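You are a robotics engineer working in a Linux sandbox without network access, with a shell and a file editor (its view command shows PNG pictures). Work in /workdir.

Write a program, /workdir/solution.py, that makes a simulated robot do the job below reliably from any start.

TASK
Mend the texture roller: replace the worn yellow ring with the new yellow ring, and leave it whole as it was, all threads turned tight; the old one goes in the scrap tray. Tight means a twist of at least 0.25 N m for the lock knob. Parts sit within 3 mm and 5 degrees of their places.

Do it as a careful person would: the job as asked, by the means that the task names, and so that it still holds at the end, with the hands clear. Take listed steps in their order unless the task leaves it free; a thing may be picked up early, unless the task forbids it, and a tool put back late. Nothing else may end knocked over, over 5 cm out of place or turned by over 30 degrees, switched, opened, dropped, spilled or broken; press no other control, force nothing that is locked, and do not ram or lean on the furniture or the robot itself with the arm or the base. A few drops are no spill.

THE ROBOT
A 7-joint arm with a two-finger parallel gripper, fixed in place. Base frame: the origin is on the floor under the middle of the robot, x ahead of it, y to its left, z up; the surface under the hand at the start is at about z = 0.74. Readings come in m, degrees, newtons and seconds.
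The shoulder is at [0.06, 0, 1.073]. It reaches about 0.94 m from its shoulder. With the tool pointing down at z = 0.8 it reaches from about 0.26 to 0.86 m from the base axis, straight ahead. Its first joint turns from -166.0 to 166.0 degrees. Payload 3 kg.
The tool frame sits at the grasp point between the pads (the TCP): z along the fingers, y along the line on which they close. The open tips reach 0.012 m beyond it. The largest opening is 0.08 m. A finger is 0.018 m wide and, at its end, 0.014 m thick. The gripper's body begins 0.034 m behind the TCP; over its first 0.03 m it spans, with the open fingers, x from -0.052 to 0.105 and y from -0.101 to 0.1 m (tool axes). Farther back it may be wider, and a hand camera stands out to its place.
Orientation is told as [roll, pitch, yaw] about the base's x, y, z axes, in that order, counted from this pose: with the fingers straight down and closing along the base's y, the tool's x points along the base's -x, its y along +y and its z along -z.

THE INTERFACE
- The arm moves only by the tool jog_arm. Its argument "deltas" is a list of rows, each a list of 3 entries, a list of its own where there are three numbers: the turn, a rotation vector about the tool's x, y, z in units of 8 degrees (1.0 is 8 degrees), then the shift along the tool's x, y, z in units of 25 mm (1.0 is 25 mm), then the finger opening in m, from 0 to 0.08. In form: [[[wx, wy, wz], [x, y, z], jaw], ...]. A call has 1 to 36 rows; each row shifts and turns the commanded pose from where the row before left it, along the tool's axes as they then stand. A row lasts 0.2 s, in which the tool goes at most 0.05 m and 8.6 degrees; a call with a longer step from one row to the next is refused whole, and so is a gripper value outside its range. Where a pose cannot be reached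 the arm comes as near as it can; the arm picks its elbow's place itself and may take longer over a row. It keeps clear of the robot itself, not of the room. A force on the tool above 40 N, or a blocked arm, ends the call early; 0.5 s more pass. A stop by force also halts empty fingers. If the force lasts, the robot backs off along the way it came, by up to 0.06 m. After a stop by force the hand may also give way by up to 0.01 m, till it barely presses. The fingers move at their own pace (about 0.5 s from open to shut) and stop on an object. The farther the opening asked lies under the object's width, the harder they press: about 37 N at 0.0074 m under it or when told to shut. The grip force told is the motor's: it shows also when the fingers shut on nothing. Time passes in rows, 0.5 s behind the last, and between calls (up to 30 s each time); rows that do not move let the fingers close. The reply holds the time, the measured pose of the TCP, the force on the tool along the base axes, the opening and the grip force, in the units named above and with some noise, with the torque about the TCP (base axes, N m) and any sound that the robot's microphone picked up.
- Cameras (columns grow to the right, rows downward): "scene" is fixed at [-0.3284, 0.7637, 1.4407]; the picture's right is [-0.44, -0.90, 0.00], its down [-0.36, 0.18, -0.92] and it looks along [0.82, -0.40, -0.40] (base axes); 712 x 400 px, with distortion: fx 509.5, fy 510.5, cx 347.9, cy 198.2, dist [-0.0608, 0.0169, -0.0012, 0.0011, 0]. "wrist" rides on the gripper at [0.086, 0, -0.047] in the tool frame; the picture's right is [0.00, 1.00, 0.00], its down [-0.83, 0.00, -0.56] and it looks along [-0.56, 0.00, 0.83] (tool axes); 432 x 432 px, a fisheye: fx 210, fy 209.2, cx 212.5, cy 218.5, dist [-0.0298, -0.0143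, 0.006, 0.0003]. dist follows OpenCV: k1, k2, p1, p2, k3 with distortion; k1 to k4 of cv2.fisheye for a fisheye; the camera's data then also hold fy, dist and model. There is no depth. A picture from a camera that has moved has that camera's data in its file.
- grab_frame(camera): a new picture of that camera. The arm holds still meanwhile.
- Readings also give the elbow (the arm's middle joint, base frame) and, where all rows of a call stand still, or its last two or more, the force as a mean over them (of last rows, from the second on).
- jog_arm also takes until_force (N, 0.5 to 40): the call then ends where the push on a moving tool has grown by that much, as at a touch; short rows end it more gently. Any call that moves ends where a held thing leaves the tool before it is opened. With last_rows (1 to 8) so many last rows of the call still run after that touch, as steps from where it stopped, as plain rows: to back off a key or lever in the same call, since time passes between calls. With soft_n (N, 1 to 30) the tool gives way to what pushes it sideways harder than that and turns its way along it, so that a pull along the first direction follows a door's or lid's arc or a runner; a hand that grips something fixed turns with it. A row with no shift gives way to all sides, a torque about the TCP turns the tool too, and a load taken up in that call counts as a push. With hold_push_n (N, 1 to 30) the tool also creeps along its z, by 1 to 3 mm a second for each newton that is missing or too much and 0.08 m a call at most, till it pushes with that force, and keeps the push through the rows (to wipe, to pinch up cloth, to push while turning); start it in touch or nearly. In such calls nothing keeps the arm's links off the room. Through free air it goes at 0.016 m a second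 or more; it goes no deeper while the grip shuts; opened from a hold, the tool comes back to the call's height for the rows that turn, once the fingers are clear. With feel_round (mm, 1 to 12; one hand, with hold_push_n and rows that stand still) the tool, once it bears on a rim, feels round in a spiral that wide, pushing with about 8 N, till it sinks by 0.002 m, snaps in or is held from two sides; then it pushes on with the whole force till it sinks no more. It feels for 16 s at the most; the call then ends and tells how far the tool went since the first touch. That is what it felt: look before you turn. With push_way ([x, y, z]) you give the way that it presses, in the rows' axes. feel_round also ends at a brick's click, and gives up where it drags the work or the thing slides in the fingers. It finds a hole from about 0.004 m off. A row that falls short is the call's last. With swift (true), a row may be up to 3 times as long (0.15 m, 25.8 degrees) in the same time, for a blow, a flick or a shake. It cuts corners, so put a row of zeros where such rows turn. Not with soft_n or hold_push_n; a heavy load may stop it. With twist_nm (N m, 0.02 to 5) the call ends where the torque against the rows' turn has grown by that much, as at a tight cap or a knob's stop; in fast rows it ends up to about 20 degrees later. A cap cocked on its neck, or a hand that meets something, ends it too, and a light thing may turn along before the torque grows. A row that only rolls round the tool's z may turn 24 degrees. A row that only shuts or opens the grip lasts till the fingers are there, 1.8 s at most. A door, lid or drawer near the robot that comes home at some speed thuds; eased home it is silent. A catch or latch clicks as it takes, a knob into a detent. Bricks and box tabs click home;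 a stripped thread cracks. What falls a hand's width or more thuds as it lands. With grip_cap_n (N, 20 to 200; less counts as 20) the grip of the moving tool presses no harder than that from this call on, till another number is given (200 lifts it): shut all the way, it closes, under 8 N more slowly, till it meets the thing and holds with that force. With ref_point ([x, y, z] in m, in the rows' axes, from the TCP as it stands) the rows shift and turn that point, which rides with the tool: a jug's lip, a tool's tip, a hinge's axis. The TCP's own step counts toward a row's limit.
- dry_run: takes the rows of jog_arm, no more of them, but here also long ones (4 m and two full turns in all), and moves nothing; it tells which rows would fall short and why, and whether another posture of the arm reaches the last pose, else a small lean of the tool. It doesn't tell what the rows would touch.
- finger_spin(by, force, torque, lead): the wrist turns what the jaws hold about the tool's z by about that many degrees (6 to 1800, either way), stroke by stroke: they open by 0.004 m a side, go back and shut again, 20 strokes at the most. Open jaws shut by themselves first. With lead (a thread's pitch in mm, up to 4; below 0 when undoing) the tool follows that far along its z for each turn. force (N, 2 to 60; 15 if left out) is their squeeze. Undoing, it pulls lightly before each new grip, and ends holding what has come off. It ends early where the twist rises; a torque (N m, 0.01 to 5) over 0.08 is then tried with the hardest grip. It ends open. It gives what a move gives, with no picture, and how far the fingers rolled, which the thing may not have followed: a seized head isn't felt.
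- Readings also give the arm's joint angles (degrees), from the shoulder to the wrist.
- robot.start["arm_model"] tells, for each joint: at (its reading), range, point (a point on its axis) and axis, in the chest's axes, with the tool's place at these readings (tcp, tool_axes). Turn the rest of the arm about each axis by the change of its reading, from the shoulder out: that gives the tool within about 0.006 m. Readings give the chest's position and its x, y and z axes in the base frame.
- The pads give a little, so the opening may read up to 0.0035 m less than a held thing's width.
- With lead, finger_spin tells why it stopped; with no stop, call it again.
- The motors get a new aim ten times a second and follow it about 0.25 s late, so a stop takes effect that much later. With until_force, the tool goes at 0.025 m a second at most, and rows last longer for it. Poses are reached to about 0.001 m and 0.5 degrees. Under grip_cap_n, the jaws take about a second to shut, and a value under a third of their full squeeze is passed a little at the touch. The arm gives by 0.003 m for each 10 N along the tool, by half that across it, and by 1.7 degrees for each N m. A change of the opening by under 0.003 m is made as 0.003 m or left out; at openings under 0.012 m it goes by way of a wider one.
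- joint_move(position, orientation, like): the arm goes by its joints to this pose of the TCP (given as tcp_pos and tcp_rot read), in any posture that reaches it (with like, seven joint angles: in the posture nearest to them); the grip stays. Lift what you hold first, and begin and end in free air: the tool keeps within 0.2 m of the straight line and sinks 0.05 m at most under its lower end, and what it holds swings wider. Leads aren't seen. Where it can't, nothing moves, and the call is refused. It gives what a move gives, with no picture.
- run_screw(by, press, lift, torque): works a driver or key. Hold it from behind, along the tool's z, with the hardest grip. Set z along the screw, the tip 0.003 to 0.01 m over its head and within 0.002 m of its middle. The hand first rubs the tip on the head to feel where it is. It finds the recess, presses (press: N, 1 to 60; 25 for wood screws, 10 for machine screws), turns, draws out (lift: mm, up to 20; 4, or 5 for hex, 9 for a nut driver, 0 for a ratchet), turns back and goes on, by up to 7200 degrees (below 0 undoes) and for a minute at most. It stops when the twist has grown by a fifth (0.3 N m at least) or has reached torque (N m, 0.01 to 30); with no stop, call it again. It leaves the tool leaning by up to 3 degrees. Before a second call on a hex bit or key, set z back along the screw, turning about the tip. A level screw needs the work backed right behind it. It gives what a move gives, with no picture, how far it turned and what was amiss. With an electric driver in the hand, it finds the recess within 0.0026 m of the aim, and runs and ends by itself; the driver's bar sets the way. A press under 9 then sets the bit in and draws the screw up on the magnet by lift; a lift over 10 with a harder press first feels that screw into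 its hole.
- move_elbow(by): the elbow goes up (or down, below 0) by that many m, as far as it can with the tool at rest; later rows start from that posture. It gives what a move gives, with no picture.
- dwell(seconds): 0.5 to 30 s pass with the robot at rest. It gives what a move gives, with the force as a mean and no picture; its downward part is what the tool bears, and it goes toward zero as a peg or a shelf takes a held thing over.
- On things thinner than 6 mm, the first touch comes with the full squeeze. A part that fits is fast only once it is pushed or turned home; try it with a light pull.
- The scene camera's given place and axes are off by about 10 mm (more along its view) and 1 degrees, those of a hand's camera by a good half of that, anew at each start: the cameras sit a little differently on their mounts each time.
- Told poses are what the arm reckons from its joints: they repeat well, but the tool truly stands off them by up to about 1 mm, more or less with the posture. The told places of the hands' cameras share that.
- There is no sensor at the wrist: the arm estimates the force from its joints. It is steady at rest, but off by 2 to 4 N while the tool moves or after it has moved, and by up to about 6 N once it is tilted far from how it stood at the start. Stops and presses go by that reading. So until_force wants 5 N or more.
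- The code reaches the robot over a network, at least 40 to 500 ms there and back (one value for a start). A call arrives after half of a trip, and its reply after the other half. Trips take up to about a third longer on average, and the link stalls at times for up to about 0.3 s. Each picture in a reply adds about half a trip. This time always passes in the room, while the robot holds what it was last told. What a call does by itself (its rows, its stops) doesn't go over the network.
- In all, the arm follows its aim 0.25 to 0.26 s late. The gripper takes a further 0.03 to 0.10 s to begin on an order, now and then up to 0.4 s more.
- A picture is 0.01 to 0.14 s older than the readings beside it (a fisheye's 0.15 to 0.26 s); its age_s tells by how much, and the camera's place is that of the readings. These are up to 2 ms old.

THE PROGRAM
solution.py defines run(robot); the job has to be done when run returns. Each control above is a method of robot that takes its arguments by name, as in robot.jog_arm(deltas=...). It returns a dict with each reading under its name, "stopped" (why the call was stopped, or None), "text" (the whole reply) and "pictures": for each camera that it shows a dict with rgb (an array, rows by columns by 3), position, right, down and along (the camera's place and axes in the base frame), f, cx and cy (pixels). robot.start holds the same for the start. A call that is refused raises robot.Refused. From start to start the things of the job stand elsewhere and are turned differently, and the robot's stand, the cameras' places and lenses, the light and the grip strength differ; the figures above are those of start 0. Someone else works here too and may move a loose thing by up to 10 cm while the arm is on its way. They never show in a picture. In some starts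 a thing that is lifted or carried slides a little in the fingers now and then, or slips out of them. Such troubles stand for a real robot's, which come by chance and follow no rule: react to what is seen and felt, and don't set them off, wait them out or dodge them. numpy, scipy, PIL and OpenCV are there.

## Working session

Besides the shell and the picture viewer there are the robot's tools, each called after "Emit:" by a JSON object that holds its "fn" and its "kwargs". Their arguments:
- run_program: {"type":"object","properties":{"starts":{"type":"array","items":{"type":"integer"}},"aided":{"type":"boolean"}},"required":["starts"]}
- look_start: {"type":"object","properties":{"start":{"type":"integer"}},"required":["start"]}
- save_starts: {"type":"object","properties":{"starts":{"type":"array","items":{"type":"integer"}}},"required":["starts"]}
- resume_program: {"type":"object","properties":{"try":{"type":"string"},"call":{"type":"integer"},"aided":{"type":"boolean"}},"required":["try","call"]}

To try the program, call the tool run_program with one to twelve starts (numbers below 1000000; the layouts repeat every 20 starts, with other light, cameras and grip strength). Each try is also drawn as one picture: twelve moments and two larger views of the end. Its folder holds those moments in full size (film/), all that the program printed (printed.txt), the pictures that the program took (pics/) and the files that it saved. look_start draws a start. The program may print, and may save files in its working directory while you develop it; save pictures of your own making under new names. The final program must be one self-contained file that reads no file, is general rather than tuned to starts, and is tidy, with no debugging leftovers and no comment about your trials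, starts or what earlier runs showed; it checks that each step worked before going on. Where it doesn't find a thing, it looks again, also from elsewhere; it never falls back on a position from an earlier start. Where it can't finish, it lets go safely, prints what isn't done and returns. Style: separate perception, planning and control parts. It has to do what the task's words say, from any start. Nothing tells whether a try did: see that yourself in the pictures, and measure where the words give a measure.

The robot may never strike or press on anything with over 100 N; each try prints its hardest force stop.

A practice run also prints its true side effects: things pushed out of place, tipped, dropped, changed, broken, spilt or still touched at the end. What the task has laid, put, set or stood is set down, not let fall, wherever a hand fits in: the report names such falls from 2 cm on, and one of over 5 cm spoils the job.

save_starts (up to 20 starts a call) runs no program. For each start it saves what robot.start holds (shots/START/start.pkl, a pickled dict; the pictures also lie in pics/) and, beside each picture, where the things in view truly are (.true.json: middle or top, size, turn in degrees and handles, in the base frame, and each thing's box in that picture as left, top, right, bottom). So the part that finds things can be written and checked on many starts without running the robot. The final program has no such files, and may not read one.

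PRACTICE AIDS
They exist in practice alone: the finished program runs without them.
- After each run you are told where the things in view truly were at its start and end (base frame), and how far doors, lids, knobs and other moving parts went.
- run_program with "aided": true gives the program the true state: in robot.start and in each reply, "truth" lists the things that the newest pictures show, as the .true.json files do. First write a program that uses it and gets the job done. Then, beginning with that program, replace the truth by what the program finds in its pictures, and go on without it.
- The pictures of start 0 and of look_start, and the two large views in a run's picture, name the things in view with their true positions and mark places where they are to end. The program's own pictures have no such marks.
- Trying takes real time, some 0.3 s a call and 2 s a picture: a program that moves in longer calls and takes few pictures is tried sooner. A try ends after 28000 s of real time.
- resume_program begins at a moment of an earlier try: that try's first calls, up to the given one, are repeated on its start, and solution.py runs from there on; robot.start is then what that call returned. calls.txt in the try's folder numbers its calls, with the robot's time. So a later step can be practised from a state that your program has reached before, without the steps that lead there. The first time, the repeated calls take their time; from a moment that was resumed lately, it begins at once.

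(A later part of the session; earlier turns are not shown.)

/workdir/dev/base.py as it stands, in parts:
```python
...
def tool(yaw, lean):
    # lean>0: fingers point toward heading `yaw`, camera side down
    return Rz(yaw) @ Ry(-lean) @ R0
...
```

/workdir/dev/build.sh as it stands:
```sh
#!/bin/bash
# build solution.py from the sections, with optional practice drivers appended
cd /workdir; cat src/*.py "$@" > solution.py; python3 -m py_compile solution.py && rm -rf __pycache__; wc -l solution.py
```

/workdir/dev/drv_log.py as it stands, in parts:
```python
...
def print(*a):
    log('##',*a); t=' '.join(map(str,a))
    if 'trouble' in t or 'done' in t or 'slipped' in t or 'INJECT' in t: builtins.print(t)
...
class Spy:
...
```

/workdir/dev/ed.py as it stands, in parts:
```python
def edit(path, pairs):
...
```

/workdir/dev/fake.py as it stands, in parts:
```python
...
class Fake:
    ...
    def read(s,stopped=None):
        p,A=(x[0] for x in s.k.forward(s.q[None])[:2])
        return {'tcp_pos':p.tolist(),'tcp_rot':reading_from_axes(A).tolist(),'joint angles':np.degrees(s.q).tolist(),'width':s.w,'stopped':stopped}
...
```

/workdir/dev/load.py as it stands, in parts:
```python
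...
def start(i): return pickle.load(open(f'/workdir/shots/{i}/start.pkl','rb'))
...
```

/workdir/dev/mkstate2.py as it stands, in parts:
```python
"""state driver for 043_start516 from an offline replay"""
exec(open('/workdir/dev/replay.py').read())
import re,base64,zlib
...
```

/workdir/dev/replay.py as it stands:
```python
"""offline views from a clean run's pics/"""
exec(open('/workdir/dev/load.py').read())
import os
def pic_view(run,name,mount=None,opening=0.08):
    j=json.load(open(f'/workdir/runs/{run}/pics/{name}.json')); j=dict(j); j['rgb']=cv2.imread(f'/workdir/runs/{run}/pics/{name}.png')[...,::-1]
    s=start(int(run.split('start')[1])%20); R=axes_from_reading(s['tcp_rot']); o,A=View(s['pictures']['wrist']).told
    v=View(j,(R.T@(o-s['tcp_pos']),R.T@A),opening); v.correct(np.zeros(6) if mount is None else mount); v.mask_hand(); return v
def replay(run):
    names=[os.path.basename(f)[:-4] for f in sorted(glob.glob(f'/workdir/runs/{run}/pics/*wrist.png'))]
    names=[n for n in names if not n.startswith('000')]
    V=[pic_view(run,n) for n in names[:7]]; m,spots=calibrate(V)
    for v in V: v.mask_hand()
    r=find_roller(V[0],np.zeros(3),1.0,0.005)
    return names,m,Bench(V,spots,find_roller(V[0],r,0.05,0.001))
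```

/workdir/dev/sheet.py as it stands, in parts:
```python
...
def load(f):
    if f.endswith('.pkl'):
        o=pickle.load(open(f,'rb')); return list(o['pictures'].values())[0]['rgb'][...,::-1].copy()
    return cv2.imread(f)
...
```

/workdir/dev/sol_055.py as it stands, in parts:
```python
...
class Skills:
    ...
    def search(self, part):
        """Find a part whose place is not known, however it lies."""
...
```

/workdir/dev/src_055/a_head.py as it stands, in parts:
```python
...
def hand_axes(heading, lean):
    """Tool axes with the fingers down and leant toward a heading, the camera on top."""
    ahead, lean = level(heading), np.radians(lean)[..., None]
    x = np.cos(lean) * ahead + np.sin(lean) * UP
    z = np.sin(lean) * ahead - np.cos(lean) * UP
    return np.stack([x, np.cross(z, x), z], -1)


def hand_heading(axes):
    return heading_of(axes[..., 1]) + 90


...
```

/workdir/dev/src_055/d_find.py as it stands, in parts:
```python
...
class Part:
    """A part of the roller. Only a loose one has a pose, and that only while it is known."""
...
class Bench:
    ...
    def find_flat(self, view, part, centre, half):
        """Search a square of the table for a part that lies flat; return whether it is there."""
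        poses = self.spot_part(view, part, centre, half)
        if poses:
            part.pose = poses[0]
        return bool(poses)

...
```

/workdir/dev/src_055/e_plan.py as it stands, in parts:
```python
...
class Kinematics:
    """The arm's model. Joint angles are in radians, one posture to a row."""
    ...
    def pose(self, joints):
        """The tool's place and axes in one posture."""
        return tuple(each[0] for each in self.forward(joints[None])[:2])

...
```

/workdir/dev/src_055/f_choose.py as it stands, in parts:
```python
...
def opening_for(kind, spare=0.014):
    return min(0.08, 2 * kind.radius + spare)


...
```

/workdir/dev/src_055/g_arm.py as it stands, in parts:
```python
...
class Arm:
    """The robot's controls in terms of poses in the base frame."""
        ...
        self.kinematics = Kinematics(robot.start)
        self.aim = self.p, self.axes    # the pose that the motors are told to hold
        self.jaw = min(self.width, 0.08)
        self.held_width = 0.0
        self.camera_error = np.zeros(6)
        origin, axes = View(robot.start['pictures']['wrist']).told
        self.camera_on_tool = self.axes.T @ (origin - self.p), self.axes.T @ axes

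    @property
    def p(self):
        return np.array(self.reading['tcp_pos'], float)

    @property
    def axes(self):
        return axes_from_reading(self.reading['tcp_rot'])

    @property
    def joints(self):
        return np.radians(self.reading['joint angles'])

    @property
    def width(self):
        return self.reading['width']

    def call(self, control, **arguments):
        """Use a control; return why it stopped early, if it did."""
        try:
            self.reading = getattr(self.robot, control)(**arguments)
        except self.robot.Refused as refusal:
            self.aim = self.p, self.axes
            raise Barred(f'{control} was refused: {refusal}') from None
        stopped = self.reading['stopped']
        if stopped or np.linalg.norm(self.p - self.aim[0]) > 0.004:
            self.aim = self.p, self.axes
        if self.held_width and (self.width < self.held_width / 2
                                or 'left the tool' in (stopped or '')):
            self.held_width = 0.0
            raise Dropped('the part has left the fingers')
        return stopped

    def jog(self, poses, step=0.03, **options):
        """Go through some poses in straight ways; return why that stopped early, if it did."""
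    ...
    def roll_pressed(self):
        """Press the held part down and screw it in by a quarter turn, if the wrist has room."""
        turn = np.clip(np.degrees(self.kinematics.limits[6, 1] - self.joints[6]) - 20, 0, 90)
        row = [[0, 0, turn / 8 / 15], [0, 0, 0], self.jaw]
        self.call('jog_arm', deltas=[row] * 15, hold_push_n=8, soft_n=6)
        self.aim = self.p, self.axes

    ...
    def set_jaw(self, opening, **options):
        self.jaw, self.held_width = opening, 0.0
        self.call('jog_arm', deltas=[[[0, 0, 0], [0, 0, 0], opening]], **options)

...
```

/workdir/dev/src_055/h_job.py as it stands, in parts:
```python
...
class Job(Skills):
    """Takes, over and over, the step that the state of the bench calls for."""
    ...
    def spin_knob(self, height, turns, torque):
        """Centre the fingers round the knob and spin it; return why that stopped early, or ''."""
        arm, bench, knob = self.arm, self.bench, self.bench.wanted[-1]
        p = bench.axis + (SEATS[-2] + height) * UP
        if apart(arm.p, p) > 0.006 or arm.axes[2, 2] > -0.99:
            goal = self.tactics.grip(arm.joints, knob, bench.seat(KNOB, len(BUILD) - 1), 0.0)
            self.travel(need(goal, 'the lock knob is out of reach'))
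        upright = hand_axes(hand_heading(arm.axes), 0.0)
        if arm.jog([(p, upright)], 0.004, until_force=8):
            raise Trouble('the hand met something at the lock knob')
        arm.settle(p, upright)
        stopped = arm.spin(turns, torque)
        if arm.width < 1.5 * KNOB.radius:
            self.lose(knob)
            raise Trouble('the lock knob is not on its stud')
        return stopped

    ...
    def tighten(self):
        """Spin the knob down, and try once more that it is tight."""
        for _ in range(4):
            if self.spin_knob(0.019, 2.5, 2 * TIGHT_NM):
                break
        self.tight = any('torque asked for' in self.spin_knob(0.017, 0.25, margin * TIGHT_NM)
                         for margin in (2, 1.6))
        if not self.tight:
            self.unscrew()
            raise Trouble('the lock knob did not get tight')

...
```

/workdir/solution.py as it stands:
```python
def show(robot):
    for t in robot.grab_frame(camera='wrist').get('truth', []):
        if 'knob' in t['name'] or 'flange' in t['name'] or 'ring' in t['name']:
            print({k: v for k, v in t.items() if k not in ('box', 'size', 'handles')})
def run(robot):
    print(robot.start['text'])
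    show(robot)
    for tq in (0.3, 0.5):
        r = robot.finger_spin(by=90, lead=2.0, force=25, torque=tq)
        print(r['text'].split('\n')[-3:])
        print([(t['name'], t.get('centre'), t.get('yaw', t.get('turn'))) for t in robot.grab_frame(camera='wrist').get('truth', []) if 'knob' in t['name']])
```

```bash
cd /workdir; sed -i 's/lead=2.0/lead=1.5/' solution.py; sed -n 378,412p runs/055_start600/calls.txt | tr '\n' ';'
```

```text
378 1153.7 s jog_arm;379 1157.6 s jog_arm;380 1158.8 s dwell;381 1159.0 s grab_frame;382 1166.4 s jog_arm;383 1169.5 s jog_arm;384 1173.2 s jog_arm;385 1175.0 s jog_arm;386 1176.8 s jog_arm;387 1177.9 s jog_arm;388 1178.8 s jog_arm;389 1244.1 s finger_spin;390 1245.2 s jog_arm;391 1246.1 s jog_arm;392 1310.9 s finger_spin;393 1312.0 s jog_arm;394 1374.3 s finger_spin;395 1375.2 s jog_arm;396 1376.0 s jog_arm;397 1376.9 s jog_arm;398 1377.8 s jog_arm;399 1411.2 s finger_spin;400 1412.5 s jog_arm;401 1413.4 s jog_arm;402 1414.3 s jog_arm;403 1415.2 s jog_arm;404 1437.0 s finger_spin;405 1438.5 s jog_arm;406 1439.4 s jog_arm;407 1440.3 s jog_arm;408 1441.2 s jog_arm;409 1462.5 s finger_spin;410 1464.1 s jog_arm;411 1465.0 s jog_arm;412 1465.9 s jog_arm;
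```

Emit:
{"fn": "resume_program", "kwargs": {"try": "055_start608", "call": 258, "aided": true}}

```text
start 608: the program ran to its end; ended at 1033 s after 5 calls; force stops 0; side effects: none; picture: runs/056_start608/film.png
truly, at the start (base frame, m): red ring middle [0.569, 0.357, 0.776], turned -45.0 degrees; white spacer middle [0.569, 0.357, 0.79], turned -45.0 degrees; new yellow ring middle [0.79, 0.123, 0.75], turned 174.0 degrees; white spacer middle [0.569, 0.357, 0.819], turned -45.0 degrees; green ring middle [0.569, 0.357, 0.834], turned -45.0 degrees; white spacer middle [0.569, 0.357, 0.848], turned -45.0 degrees; red ring middle [0.569, 0.357, 0.863], turned -45.0 degrees; end flange middle [0.569, 0.357, 0.878], turned -45.0 degrees; lock knob middle [0.569, 0.357, 0.893], turned -45.0 degrees; worn yellow ring middle [0.569, 0.357, 0.805], turned -45.0 degrees; scrap tray top [0.4, 0.569, 0.744], turned -45.0 degrees
truly, at the end (base frame, m): red ring middle [0.569, 0.358, 0.776], turned -45.0 degrees; white spacer middle [0.569, 0.358, 0.79], turned -45.0 degrees; new yellow ring middle [0.569, 0.357, 0.805], turned -127.0 degrees; white spacer middle [0.569, 0.356, 0.819], turned -46.0 degrees; green ring middle [0.57, 0.357, 0.833], turned -77.0 degrees; white spacer middle [0.569, 0.357, 0.848], turned 13.0 degrees; red ring middle [0.57, 0.357, 0.862], turned -78.0 degrees; end flange middle [0.57, 0.357, 0.877], turned -48.0 degrees; lock knob middle [0.569, 0.357, 0.892], turned 147.0 degrees; worn yellow ring middle [0.401, 0.571, 0.754], turned 165.0 degrees; scrap tray top [0.4, 0.569, 0.744], turned -45.0 degrees; scrap tray middle [0.4, 0.569, 0.757], turned -45.0 degrees; leaflet middle [0.712, 0.677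, 0.873], turned -64.0 degrees
t: 998.5
tcp_pos: [0.5696, 0.3568, 0.8998]
tcp_rot: [0.0, 0.1, -77.3]
ft_force: [0.2, 0.1, 2.3]
mean force: [0.11, 0.3, 2.19]
ft_torque: [0.01, -0.08, 0.22]
width: 0.0588
finger_force: 0.1
joint angles: [48.3, 25.5, -14.1, 111.0, 8.7, 44.4, 106.5]
elbow: [0.2138, 0.1419, 1.324]
chest position: [-0.0002, 0.0001, 1.0729]
chest axes: [[1.0, 0.0, 0.0], [0.0, 1.0, 0.0], [0.0, 0.0, 1.0]]
fingers rolled: 1.0
strokes: 2
stopped: the twist at the wrist rose to the torque asked for
{'name': 'red ring', 'centre': [0.569, 0.358, 0.776], 'yaw': -45.0, 'tilt': 0, 'foot_top_z': [0.766, 0.786]}
{'name': 'new yellow ring', 'centre': [0.569, 0.357, 0.805], 'yaw': -127.0, 'tilt': 0, 'foot_top_z': [0.795, 0.815]}
{'name': 'green ring', 'centre': [0.57, 0.357, 0.833], 'yaw': -77.0, 'tilt': 0, 'foot_top_z': [0.823, 0.843]}
{'name': 'red ring', 'centre': [0.57, 0.357, 0.862], 'yaw': -78.0, 'tilt': 0, 'foot_top_z': [0.852, 0.872]}
{'name': 'end flange', 'centre': [0.57, 0.357, 0.877], 'yaw': -49.0, 'tilt': 0, 'foot_top_z': [0.872, 0.882]}
{'name': 'lock knob', 'centre': [0.569, 0.357, 0.892], 'yaw': 148.0, 'tilt': 0, 'foot_top_z': [0.882, 0.902]}
{'name': 'worn yellow ring', 'centre': [0.401, 0.571, 0.754], 'yaw': 165.0, 'tilt': 0, 'foot_top_z': [0.744, 0.764]}
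['fingers rolled: 1.0', 'strokes: 2', 'stopped: the twist at the wrist rose to the torque asked for']
[('lock knob', [0.569, 0.357, 0.892], 147.0)]
['fingers rolled: 1.0', 'strokes: 2', 'stopped: the twist at the wrist rose to the torque asked for']
[('lock knob', [0.569, 0.357, 0.892], 147.0)]
```

Emit:
{"fn": "resume_program", "kwargs": {"try": "055_start600", "call": 394, "aided": true}}

```text
start 600: the program ran to its end; ended at 1419 s after 5 calls; force stops 0; side effects: roll knob is still touched; picture: runs/057_start600/film.png
truly, at the start (base frame, m): red ring middle [0.781, 0.216, 0.776], turned -45.0 degrees; white spacer middle [0.781, 0.216, 0.79], turned -45.0 degrees; new yellow ring middle [0.865, 0.35, 0.75], turned 142.0 degrees; white spacer middle [0.781, 0.216, 0.819], turned -45.0 degrees; green ring middle [0.781, 0.216, 0.834], turned -45.0 degrees; white spacer middle [0.781, 0.216, 0.848], turned -45.0 degrees; red ring middle [0.781, 0.216, 0.863], turned -45.0 degrees; end flange middle [0.781, 0.216, 0.878], turned -45.0 degrees; lock knob middle [0.781, 0.216, 0.893], turned -45.0 degrees; worn yellow ring middle [0.781, 0.216, 0.805], turned -45.0 degrees; scrap tray top [0.612, 0.428, 0.744], turned -45.0 degrees
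truly, at the end (base frame, m): red ring middle [0.782, 0.216, 0.776], turned -45.0 degrees; white spacer middle [0.782, 0.216, 0.79], turned -45.0 degrees; new yellow ring middle [0.781, 0.216, 0.805], turned -131.0 degrees; white spacer middle [0.781, 0.216, 0.819], turned -121.0 degrees; green ring middle [0.782, 0.215, 0.834], turned -45.0 degrees; white spacer middle [0.781, 0.215, 0.848], turned -30.0 degrees; red ring middle [0.782, 0.215, 0.863], turned -60.0 degrees; end flange middle [0.782, 0.216, 0.878], turned -37.0 degrees; lock knob middle [0.781, 0.216, 0.893], turned -88.0 degrees; worn yellow ring middle [0.609, 0.431, 0.754], turned 165.0 degrees; scrap tray top [0.612, 0.428, 0.744], turned -45.0 degrees; scrap tray middle [0.612, 0.428, 0.757], turned -45.0 degrees; leaflet middle [1.066, 0.521, 0.873], turned -46.0 degrees
t: 1374.3
tcp_pos: [0.7809, 0.2144, 0.9023]
tcp_rot: [0.3, 0.6, -130.0]
ft_force: [-0.8, 0.5, 0.9]
mean force: [-0.79, 0.47, 1.0]
ft_torque: [-0.18, -0.07, 0.14]
width: 0.0588
finger_force: 0.1
joint angles: [56.9, 79.6, -81.2, 68.3, 77.4, 85.3, 119.9]
elbow: [0.2991, 0.2179, 1.118]
chest position: [0.0001, -0.0, 1.0729]
chest axes: [[1.0, 0.0, 0.0], [0.0, 1.0, 0.0], [0.0, 0.0, 1.0]]
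fingers rolled: 430.0
strokes: 7
{'name': 'red ring', 'centre': [0.782, 0.216, 0.776], 'yaw': -45.0, 'tilt': 0, 'foot_top_z': [0.766, 0.786]}
{'name': 'new yellow ring', 'centre': [0.781, 0.216, 0.805], 'yaw': -131.0, 'tilt': 0, 'foot_top_z': [0.795, 0.815]}
{'name': 'green ring', 'centre': [0.782, 0.215, 0.834], 'yaw': -45.0, 'tilt': 0, 'foot_top_z': [0.824, 0.844]}
{'name': 'red ring', 'centre': [0.782, 0.215, 0.863], 'yaw': -60.0, 'tilt': 0, 'foot_top_z': [0.853, 0.873]}
{'name': 'end flange', 'centre': [0.782, 0.216, 0.878], 'yaw': -37.0, 'tilt': 0, 'foot_top_z': [0.873, 0.883]}
{'name': 'lock knob', 'centre': [0.781, 0.216, 0.893], 'yaw': -88.0, 'tilt': 0, 'foot_top_z': [0.883, 0.903]}
{'name': 'worn yellow ring', 'centre': [0.609, 0.431, 0.754], 'yaw': 165.0, 'tilt': 0, 'foot_top_z': [0.744, 0.764]}
['fingers rolled: 3.0', 'strokes: 3', 'stopped: the arm has no room for the strokes']
[('lock knob', [0.781, 0.215, 0.893], -88.0)]
['fingers rolled: 3.0', 'strokes: 3', 'stopped: the arm has no room for the strokes']
[('lock knob', [0.781, 0.215, 0.893], -88.0)]
```

```bash
cd /workdir; dev/build.sh; cmp solution.py dev/sol_055.py; python3 - <<'EOF'
import glob,re
for f in sorted(glob.glob('/workdir/runs/0[345]*_start*/log.txt'))[-46:]:
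    L=open(f).read().split('\n'); out=[]; pic=None; rot=None
    for l in L:
        if 'PICTURE' in l: pic=re.findall(r'-?\d+\.',l.split('PICTURE')[1])[-1]
        m=re.match(r'\d+ (jog_ar|finger|joint_).*?t\d+ \[.*?\] \[.*?, .*?, (.*?)\]',l)
        if not m: continue
        if m[1]=='finger':
            q=re.findall(r'-?\d+\.',l[l.rindex('['):]); by=float(re.search(r"'by': (-?[\d.]+)",l)[1])
            turn=(float(m[2])-rot+180)%360-180
            st=re.search(r'strokes: (\d+)',l); ro=re.search(r'rolled: (-?[\d.]+)',l)
            out.append('%s%s/%s j3 %s j7 %d>%s'%('+' if by>0 else '-',ro and ro[1][:-2].lstrip('-'),st and st[1],q[2][:-1],float(q[6])+turn,q[6][:-1]))
        rot=float(m[2])
    if len(out)>4: print(f.split('/')[3][-3:],' | '.join(out[:1]+out[2:7]))
EOF
```

```text
2090 solution.py
401 -780/5 j3 36 j7 -127>-187 | -720/5 j3 34 j7 -187>-188 | +900/6 j3 -2 j7 100>102 | +900/6 j3 -1 j7 101>102 | +403/5 j3 24 j7 -249>-80 | +1/2 j3 23 j7 -80>-71
404 -900/6 j3 -10 j7 -142>-143 | -540/4 j3 2 j7 -187>-188 | +900/7 j3 -28 j7 15>16 | +900/7 j3 -29 j7 16>17 | +294/5 j3 -23 j7 18>-18 | +1/2 j3 -23 j7 -17>-15
405 -790/5 j3 47 j7 -122>-194 | -720/5 j3 49 j7 -194>-195 | +900/7 j3 11 j7 25>26 | +900/7 j3 14 j7 27>28 | +289/4 j3 31 j7 35>-64 | +1/2 j3 31 j7 -64>-62
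409 -780/5 j3 40 j7 -137>-198 | -720/5 j3 48 j7 -192>-193 | +900/7 j3 -3 j7 38>39 | +900/7 j3 -3 j7 39>40 | +299/5 j3 11 j7 46>-50 | +1/2 j3 10 j7 -51>-46
410 -770/5 j3 42 j7 -137>-188 | -550/4 j3 46 j7 -186>-196 | +900/6 j3 -2 j7 101>102 | +900/6 j3 -0 j7 103>104 | +363/5 j3 27 j7 114>-42 | +1/2 j3 26 j7 -42>-40
413 -780/5 j3 45 j7 -134>-195 | -720/5 j3 52 j7 -193>-193 | +900/7 j3 19 j7 17>18 | +900/7 j3 18 j7 18>19 | +298/5 j3 35 j7 25>-71 | +1/2 j3 35 j7 -71>-67
415 -770/5 j3 16 j7 -139>-190 | -720/5 j3 13 j7 -192>-192 | +900/7 j3 -12 j7 -29>-28 | +900/7 j3 -9 j7 -27>-27 | +314/5 j3 -5 j7 -26>-50 | +1/2 j3 -6 j7 -50>-48
418 -770/5 j3 23 j7 -135>-185 | -720/5 j3 43 j7 -208>-209 | +900/7 j3 -16 j7 27>27 | +900/7 j3 -16 j7 28>29 | +308/5 j3 -3 j7 33>-58 | +1/2 j3 -3 j7 -58>-57
419 -770/5 j3 38 j7 -140>-190 | -730/5 j3 42 j7 -187>-198 | +900/6 j3 1 j7 38>39 | +900/6 j3 0 j7 39>40 | +304/4 j3 16 j7 46>-42 | +1/2 j3 15 j7 -42>-39
402 -780/5 j3 50 j7 -139>-200 | -540/4 j3 57 j7 -198>-198 | +900/6 j3 1 j7 48>49 | +900/6 j3 -0 j7 49>50 | +295/5 j3 24 j7 59>-92 | +1/2 j3 24 j7 -93>-91
403 -780/5 j3 49 j7 -139>-200 | -720/5 j3 57 j7 -197>-198 | +900/7 j3 5 j7 19>20 | +900/7 j3 2 j7 18>20 | +318/5 j3 14 j7 25>-48 | +1/2 j3 13 j7 -48>-43
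406 -900/6 j3 1 j7 -142>-142 | -410/3 j3 10 j7 -139>-190 | +900/6 j3 -34 j7 92>94 | +900/6 j3 -34 j7 92>93 | +315/5 j3 -18 j7 99>-29 | +1/2 j3 -18 j7 -29>-27
407 -900/6 j3 19 j7 -143>-143 | -530/4 j3 28 j7 -198>-189 | +900/6 j3 -22 j7 95>95 | +900/6 j3 -22 j7 94>95 | +321/4 j3 -14 j7 98>50 | +1/2 j3 -15 j7 49>55
408 -780/5 j3 42 j7 -141>-201 | -720/5 j3 50 j7 -198>-199 | +900/6 j3 10 j7 38>39 | +900/6 j3 8 j7 37>37 | +520/7 j3 -87 j7 -4>120 | +481/6 j3 -62 j7 130>83
411 -770/5 j3 37 j7 -135>-186 | -720/5 j3 39 j7 -186>-186 | +900/6 j3 -5 j7 104>105 | +900/6 j3 -2 j7 106>107 | +363/5 j3 23 j7 115>-43 | +90/3 j3 9 j7 -47>44
412 -760/5 j3 0 j7 -146>-186 | -720/5 j3 22 j7 -208>-209 | -180/2 j3 21 j7 -209>-209 | +900/7 j3 -27 j7 22>23 | +900/7 j3 -29 j7 19>20 | +464/8 j3 -68 j7 1>-27
414 -780/5 j3 44 j7 -130>-191 | -550/4 j3 55 j7 -186>-197 | +900/7 j3 16 j7 36>37 | +900/6 j3 17 j7 36>37 | +309/6 j3 28 j7 42>-28 | +62/3 j3 18 j7 -32>29
416 -770/5 j3 41 j7 -145>-196 | -720/5 j3 45 j7 -194>-195 | +900/6 j3 -1 j7 46>47 | +900/6 j3 -1 j7 46>47 | +288/4 j3 15 j7 52>-41 | +1/2 j3 14 j7 -40>-38
417 -770/5 j3 39 j7 -141>-192 | -720/5 j3 42 j7 -191>-192 | +900/6 j3 -1 j7 97>98 | +900/6 j3 -0 j7 98>98 | +374/5 j3 23 j7 106>-36 | +90/3 j3 8 j7 -41>48
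420 -900/6 j3 26 j7 -137>-138 | -540/4 j3 35 j7 -194>-194 | +900/7 j3 1 j7 17>18 | +900/7 j3 2 j7 17>17 | +298/5 j3 16 j7 23>-60 | +1/2 j3 15 j7 -59>-57
430 -770/5 j3 39 j7 -136>-187 | -720/5 j3 45 j7 -186>-186 | +900/6 j3 1 j7 97>98 | +900/6 j3 1 j7 97>98 | +374/5 j3 26 j7 109>-38 | +1/2 j3 26 j7 -38>-38
442 -790/5 j3 42 j7 -128>-199 | -540/4 j3 56 j7 -192>-192 | +900/6 j3 0 j7 47>48 | +900/6 j3 -2 j7 48>49 | +288/5 j3 13 j7 54>-36 | +1/2 j3 12 j7 -36>-29
446 -900/6 j3 -1 j7 -141>-142 | -540/4 j3 11 j7 -190>-191 | +900/6 j3 -8 j7 21>21 | +900/6 j3 -12 j7 20>21 | +288/4 j3 -0 j7 24>-81 | +1/2 j3 -1 j7 -80>-77
448 -780/5 j3 42 j7 -141>-202 | -540/4 j3 51 j7 -199>-200 | +900/7 j3 -4 j7 17>18 | +900/7 j3 -7 j7 19>20 | +293/5 j3 0 j7 21>-22 | +1/2 j3 0 j7 -21>-19
449 -900/6 j3 31 j7 -141>-142 | -540/4 j3 48 j7 -194>-194 | +900/7 j3 -5 j7 39>40 | +900/7 j3 -5 j7 39>40 | +314/4 j3 17 j7 48>-48 | +90/2 j3 5 j7 -53>37
458 -780/5 j3 34 j7 -146>-207 | -720/5 j3 38 j7 -205>-206 | +900/7 j3 -5 j7 17>17 | +900/7 j3 -7 j7 18>19 | +294/5 j3 -4 j7 18>-10 | +1/2 j3 -4 j7 -9>-7
516 -790/5 j3 42 j7 -128>-199 | -720/5 j3 46 j7 -199>-199 | +900/6 j3 -2 j7 45>46 | +900/6 j3 -4 j7 46>47 | +288/4 j3 14 j7 54>-46 | +1/2 j3 13 j7 -46>-40
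461 -760/5 j3 31 j7 -143>-185 | -720/5 j3 33 j7 -185>-186 | +900/7 j3 11 j7 0>1 | +900/7 j3 12 j7 2>2 | +284/5 j3 19 j7 3>-45 | +59/4 j3 10 j7 -47>21
463 -780/5 j3 49 j7 -139>-200 | -720/5 j3 57 j7 -197>-197 | +900/6 j3 -1 j7 93>94 | +900/6 j3 -2 j7 93>94 | +341/4 j3 4 j7 97>53 | +1/2 j3 3 j7 52>56
465 -770/5 j3 46 j7 -139>-190 | -540/4 j3 49 j7 -189>-189 | +900/6 j3 -3 j7 101>102 | +900/6 j3 -0 j7 103>104 | +363/5 j3 27 j7 116>-38 | +63/3 j3 14 j7 -43>30
467 -770/5 j3 26 j7 -139>-190 | -720/5 j3 28 j7 -189>-190 | +900/6 j3 -7 j7 25>26 | +900/6 j3 -9 j7 25>26 | +288/4 j3 9 j7 33>-70 | +1/2 j3 8 j7 -71>-68
469 -900/6 j3 31 j7 -140>-142 | -540/4 j3 48 j7 -193>-194 | +900/7 j3 -4 j7 39>40 | +900/7 j3 -5 j7 38>39 | +289/5 j3 26 j7 52>-92 | +1/2 j3 26 j7 -92>-91
472 -780/5 j3 30 j7 -149>-209 | -720/5 j3 34 j7 -208>-209 | +900/7 j3 -23 j7 -7>-7 | +900/7 j3 -25 j7 -7>-7 | +313/5 j3 -17 j7 -3>-49 | +1/2 j3 -18 j7 -49>-44
473 -780/5 j3 44 j7 -135>-196 | -720/5 j3 52 j7 -192>-193 | +900/6 j3 4 j7 97>98 | +900/6 j3 4 j7 99>100 | +332/4 j3 11 j7 102>63 | +1/2 j3 11 j7 63>65
550 -780/5 j3 46 j7 -135>-195 | -540/4 j3 46 j7 -195>-196 | +900/6 j3 -1 j7 99>100 | +900/6 j3 0 j7 100>101 | +364/5 j3 27 j7 112>-46 | +7/2 j3 26 j7 -47>-38
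570 -770/5 j3 42 j7 -136>-186 | -720/5 j3 46 j7 -196>-196 | +900/7 j3 16 j7 17>18 | +900/7 j3 16 j7 18>19 | +299/5 j3 32 j7 25>-72 | +1/2 j3 31 j7 -72>-70
590 -770/5 j3 42 j7 -136>-187 | -720/5 j3 46 j7 -186>-187 | +900/6 j3 12 j7 31>32 | +900/6 j3 13 j7 32>32 | +289/4 j3 30 j7 38>-66 | +90/3 j3 15 j7 -71>20
```

```bash
cd /workdir; python3 - <<'EOF'
import glob,re,collections
C=collections.Counter(); ex=collections.defaultdict(list)
for f in sorted(glob.glob('/workdir/runs/0[2345]*_start*/log.txt')):
    seq=[]
    for l in open(f):
        m=re.match(r"\d+ finger 0 \{'by': 90.0.*?'torque': ([\d.]+)",l)
        if m:
            ro=re.search(r'rolled: (-?[\d.]+)',l)
            seq.append(m[1]+(':ok' if 'torque asked' in l else ':room' if 'no room' in l else ':slip'))
    if seq: C[tuple(seq)]+=1; ex[tuple(seq)].append(f.split('/')[3])
for k,v in C.most_common(): print(v,k,ex[k][:5] if v<12 else '')
EOF
grep finger runs/*_start408/log.txt | tail -4 | cut -c1-330;  grep finger runs/*_start412/log.txt | tail -3 | cut -c1-330; grep -n "^KNOB" src/a_head.py
```

```text
35 ('0.5:ok',) 
8 ('0.5:slip', '0.4:ok') ['028_start221', '028_start274', '028_start330', '036_start408', '036_start411']
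265 finger 0 {'by': 900.0, 'lead': 1.5, 'force': 25, 'torque': 0.5} t965 [0.5692, 0.3561, 0.9028] [0.1, -0.3, -124.9] F [0.9, -0.3, 0.7] w 0.0609  mean force: [0.89, -0.28, 0.76]|fingers rolled: 520.0|strokes: 7 [ 99.  78. -87. 105.  78.  84. 120.]
267 finger 0 {'by': 900.0, 'lead': 1.5, 'force': 25, 'torque': 0.5} t1030 [0.5691, 0.3579, 0.9046] [0.0, 0.7, -77.2] F [0.3, 0.4, 0.7] w 0.0594 the twist at the wrist rose to the torque asked for mean force: [0.27, 0.43, 0.74]|fingers rolled: 481.0|strokes: 6 [ 89.  44. -62. 108.  48.  58.  83.]
269 finger 0 {'by': 90.0, 'lead': 1.5, 'force': 25, 'torque': 0.5} t1055 [0.5694, 0.3568, 0.8998] [0.0, 0.0, -47.3] F [-0.3, -0.9, -0.4] w 0.0587  mean force: [0.03, -0.59, -0.33]|fingers rolled: 90.0|strokes: 2 [ 74.  33. -43. 110.  29.  49.  64.]
271 finger 0 {'by': 90.0, 'lead': 1.5, 'force': 25, 'torque': 0.4} t1068 [0.5693, 0.3569, 0.8999] [0.0, -0.1, -49.0] F [1.1, 0.1, 1.1] w 0.0587 the twist at the wrist rose to the torque asked for mean force: [1.11, 0.12, 1.1]|fingers rolled: 1.0|strokes: 2 [ 74.  33. -42. 110.  29.  49.  66.]
257 finger 0 {'by': 900.0, 'lead': 1.5, 'force': 25, 'torque': 0.5} t962 [0.251, -0.6041, 0.8996] [0.8, 0.6, -106.0] F [-0.7, -1.4, 0.7] w 0.0603  mean force: [-0.76, -1.16, 0.59]|fingers rolled: 900.0|strokes: 7 [-46.  30. -29. 108.  20.  48.  20.]
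260 finger 0 {'by': 900.0, 'lead': 1.5, 'force': 25, 'torque': 0.5} t1026 [0.2506, -0.6026, 0.9041] [0.1, 0.7, -77.6] F [1.7, 0.3, -1.1] w 0.06 the twist at the wrist rose to the torque asked for mean force: [1.65, 0.43, -1.11]|fingers rolled: 464.0|strokes: 8 [-16.  52. -68. 104.  55.  64. -27.]
262 finger 0 {'by': 90.0, 'lead': 1.5, 'force': 25, 'torque': 0.5} t1054 [0.2514, -0.6048, 0.9002] [0.0, 0.5, -167.8] F [-1.2, -0.8, 0.2] w 0.0598 the twist at the wrist rose to the torque asked for mean force: [-1.2, -0.91, 0.11]|fingers rolled: 78.0|strokes: 4 [-14.  58. -72. 104.  62.  68.  61.]
65:KNOB = Kind('black', 0.020, 0.0193, 0.0049, 0.020, lobes=7, hub=0.006)
```

```bash
cd /workdir; cat > /tmp/e6.py <<'EOF'
exec(open('/workdir/dev/ed.py').read())
edit('g_arm.py',[
('''    def call(self, control, **arguments):
''','''    @property
    def room_to_roll(self):
        """How many degrees the wrist can still turn the way that screws a thing in."""
        return np.degrees(self.kinematics.limits[6, 1] - self.joints[6])

    def call(self, control, **arguments):
'''),
('''        turn = np.clip(np.degrees(self.kinematics.limits[6, 1] - self.joints[6]) - 20, 0, 90)
''','''        turn = np.clip(self.room_to_roll - 20, 0, 90)
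''')])
edit('h_job.py',[
('''        """Centre the fingers round the knob and spin it; return why that stopped early, or ''."""
''','''        """Centre the fingers round the knob and spin it; return why that stopped early, or ''.

        A wrist that is near the end of its range first turns back, with the fingers open.
        """
'''),
('''        upright = hand_axes(hand_heading(arm.axes), 0.0)
        if arm.jog([(p, upright)], 0.004, until_force=8):
''','''        arm.set_jaw(opening_for(KNOB, 0.02))
        upright = hand_axes(hand_heading(arm.axes) + max(100 - arm.room_to_roll, 0), 0.0)
        if arm.jog([(p, upright)], 0.004, until_force=8):
'''),
('''                         for margin in (2, 1.6))
''','''                         for margin in (2, 1.6, 1.3))
''')])
EOF
python3 /tmp/e6.py; python3 - <<'EOF'
exec(open('/workdir/dev/load.py').read())
s=start(0)
keep={k:s[k] for k in ('arm_model','chest position')}
open('/workdir/dev/drv_tight.py','w').write('''

def run(robot):
    import types
    spy=Spy(robot); st=dict(robot.start); st.update(%r)
    arm=Arm.__new__(Arm); arm.robot,arm.reading=spy,robot.start; arm.aim=arm.p,arm.axes; arm.jaw=arm.width; arm.held_width=0; arm.kinematics=Kinematics(st)
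    job=Job.__new__(Job); job.arm=arm; job.hold=None
    job.bench=types.SimpleNamespace(axis=np.array([0.7813,0.2157,TABLE]),wanted=[Part('lock knob',KNOB)])
    job.unscrew=lambda:None
    try: job.tighten()
    except Trouble as t: builtins.print(t)
    builtins.print('tight',job.tight)
'''%json.loads(json.dumps(keep,default=lambda a:a.tolist())))
EOF
dev/build.sh dev/drv_log.py dev/drv_tight.py; awk 'length>100' src/*.py
```

```text
2196 solution.py
```

Emit:
{"fn": "resume_program", "kwargs": {"try": "055_start600", "call": 394}}

```text
start 600: the program ran to its end; ended at 1419 s after 7 calls; force stops 0; side effects: none; picture: runs/058_start600/film.png
truly, at the start (base frame, m): red ring middle [0.781, 0.216, 0.776], turned -45.0 degrees; white spacer middle [0.781, 0.216, 0.79], turned -45.0 degrees; new yellow ring middle [0.865, 0.35, 0.75], turned 142.0 degrees; white spacer middle [0.781, 0.216, 0.819], turned -45.0 degrees; green ring middle [0.781, 0.216, 0.834], turned -45.0 degrees; white spacer middle [0.781, 0.216, 0.848], turned -45.0 degrees; red ring middle [0.781, 0.216, 0.863], turned -45.0 degrees; end flange middle [0.781, 0.216, 0.878], turned -45.0 degrees; lock knob middle [0.781, 0.216, 0.893], turned -45.0 degrees; worn yellow ring middle [0.781, 0.216, 0.805], turned -45.0 degrees; scrap tray top [0.612, 0.428, 0.744], turned -45.0 degrees
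truly, at the end (base frame, m): red ring middle [0.782, 0.216, 0.776], turned -45.0 degrees; white spacer middle [0.782, 0.216, 0.79], turned -45.0 degrees; new yellow ring middle [0.781, 0.216, 0.805], turned -131.0 degrees; white spacer middle [0.781, 0.216, 0.819], turned -121.0 degrees; green ring middle [0.782, 0.215, 0.834], turned -45.0 degrees; white spacer middle [0.781, 0.215, 0.848], turned -30.0 degrees; red ring middle [0.782, 0.215, 0.863], turned -60.0 degrees; end flange middle [0.782, 0.216, 0.878], turned -37.0 degrees; lock knob middle [0.781, 0.216, 0.893], turned -90.0 degrees; worn yellow ring middle [0.609, 0.431, 0.754], turned 165.0 degrees; scrap tray top [0.612, 0.428, 0.744], turned -45.0 degrees; scrap tray middle [0.612, 0.428, 0.757], turned -45.0 degrees; leaflet middle [1.066, 0.521, 0.873], turned -46.0 degrees
tight True
```

```bash
cd /workdir; dev/build.sh; cut -c1-330 runs/058_start600/log.txt
```

```text
2099 solution.py
1 jog_ar 1  t1375 [0.7809, 0.2144, 0.9023] [0.3, 0.6, -130.0] F [-0.9, 0.3, 1.0] w 0.0588  mean force: [-0.78, 0.41, 0.88] 
2 jog_ar 15 {'until_force': 8} t1379 [0.7818, 0.2158, 0.9031] [0.1, 0.0, -29.0] F [2.0, -0.6, 2.5] w 0.0588   
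3 jog_ar 1  t1380 [0.7809, 0.2155, 0.9014] [0.1, 0.0, -29.0] F [1.0, -0.2, 1.8] w 0.0588   
4 finger 0 {'by': 900.0, 'lead': 1.5, 'force': 25, 'torque': 0.5} t1393 [0.7806, 0.216, 0.9012] [0.0, -0.1, -43.6] F [0.5, -0.1, 2.0] w 0.0607 the twist at the wrist rose to the torque asked for mean force: [0.28, 0.07, 2.11]|fingers rolled: 2.0|strokes: 2 [ 56.  75. -75.  68.  70.  82.  35.]
5 jog_ar 1  t1394 [0.7806, 0.216, 0.9012] [0.0, -0.1, -43.6] F [0.1, 0.0, 2.3] w 0.0607  mean force: [0.32, -0.01, 2.16] 
6 jog_ar 3 {'until_force': 8} t1395 [0.7814, 0.2158, 0.9003] [0.0, 0.0, -27.4] F [-0.6, 1.0, 1.5] w 0.0607   
7 finger 0 {'by': 90.0, 'lead': 1.5, 'force': 25, 'torque': 0.5} t1419 [0.7812, 0.2154, 0.9006] [0.0, -0.2, -49.3] F [-0.4, -0.3, 0.3] w 0.0602 the twist at the wrist rose to the torque asked for mean force: [-0.57, -0.23, 0.32]|fingers rolled: 62.0|strokes: 3 [ 53.  69. -66.  68.  61.  77.  42.]
```

```bash
cd /workdir; dev/build.sh; rm -rf dev/src_059; cp -r src dev/src_059; cp solution.py dev/sol_059.py; cat > /tmp/w605.py <<'EOF'
exec(open('/workdir/dev/replay.py').read())
for run in ('055_start605','055_start606'):
    names,m,bench=replay(run); part=bench.worn
    bench.stack=bench.stack[:2]; bench.loose=[part]; part.pose=None
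    print(run)
    for n in names[19:29]:
        v=pic_view(run,n,m); part.pose=None
        ok=bench.find_flat(v,part,v.tool[0],0.2)
        print('  ',n,'tcp',v.tool[0].round(3),'worn ring at',part.pose.centre.round(3) if ok else None)
EOF
timeout 400 python3 /tmp/w605.py
```

```text
2099 solution.py
055_start605
   147_wrist tcp [0.572 0.47  0.818] worn ring at None
   154_wrist tcp [0.575 0.468 0.816] worn ring at [0.575 0.471 0.75 ]
   169_wrist tcp [0.545 0.501 1.022] worn ring at [0.636 0.396 0.75 ]
   172_wrist tcp [0.577 0.4   0.842] worn ring at [0.637 0.396 0.75 ]
   176_wrist tcp [0.659 0.393 0.841] worn ring at [0.637 0.397 0.75 ]
   181_wrist tcp [0.637 0.477 0.842] worn ring at [0.636 0.396 0.75 ]
   185_wrist tcp [0.637 0.396 0.815] worn ring at [0.637 0.396 0.75 ]
   190_wrist tcp [0.035 0.64  0.846] worn ring at None
   201_wrist tcp [0.324 0.769 0.818] worn ring at None
   209_wrist tcp [0.597 0.636 0.82 ] worn ring at None
055_start606
   142_wrist tcp [ 0.679 -0.117  0.82 ] worn ring at None
   150_wrist tcp [ 0.681 -0.121  0.817] worn ring at [ 0.648 -0.201  0.75 ]
   154_wrist tcp [ 0.649 -0.2    0.819] worn ring at [ 0.648 -0.2    0.75 ]
   161_wrist tcp [ 0.679 -0.316  0.82 ] worn ring at None
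   168_wrist tcp [ 0.682 -0.313  0.817] worn ring at [ 0.682 -0.314  0.75 ]
   174_wrist tcp [0.632 0.037 0.844] worn ring at None
   182_wrist tcp [ 0.555 -0.339  0.819] worn ring at None
   188_wrist tcp [ 0.533 -0.281  0.939] worn ring at [ 0.524 -0.317  0.75 ]
   199_wrist tcp [ 0.606 -0.484  0.816] worn ring at None
   207_wrist tcp [ 0.533 -0.281  0.936] worn ring at [ 0.555 -0.201  0.805]
```

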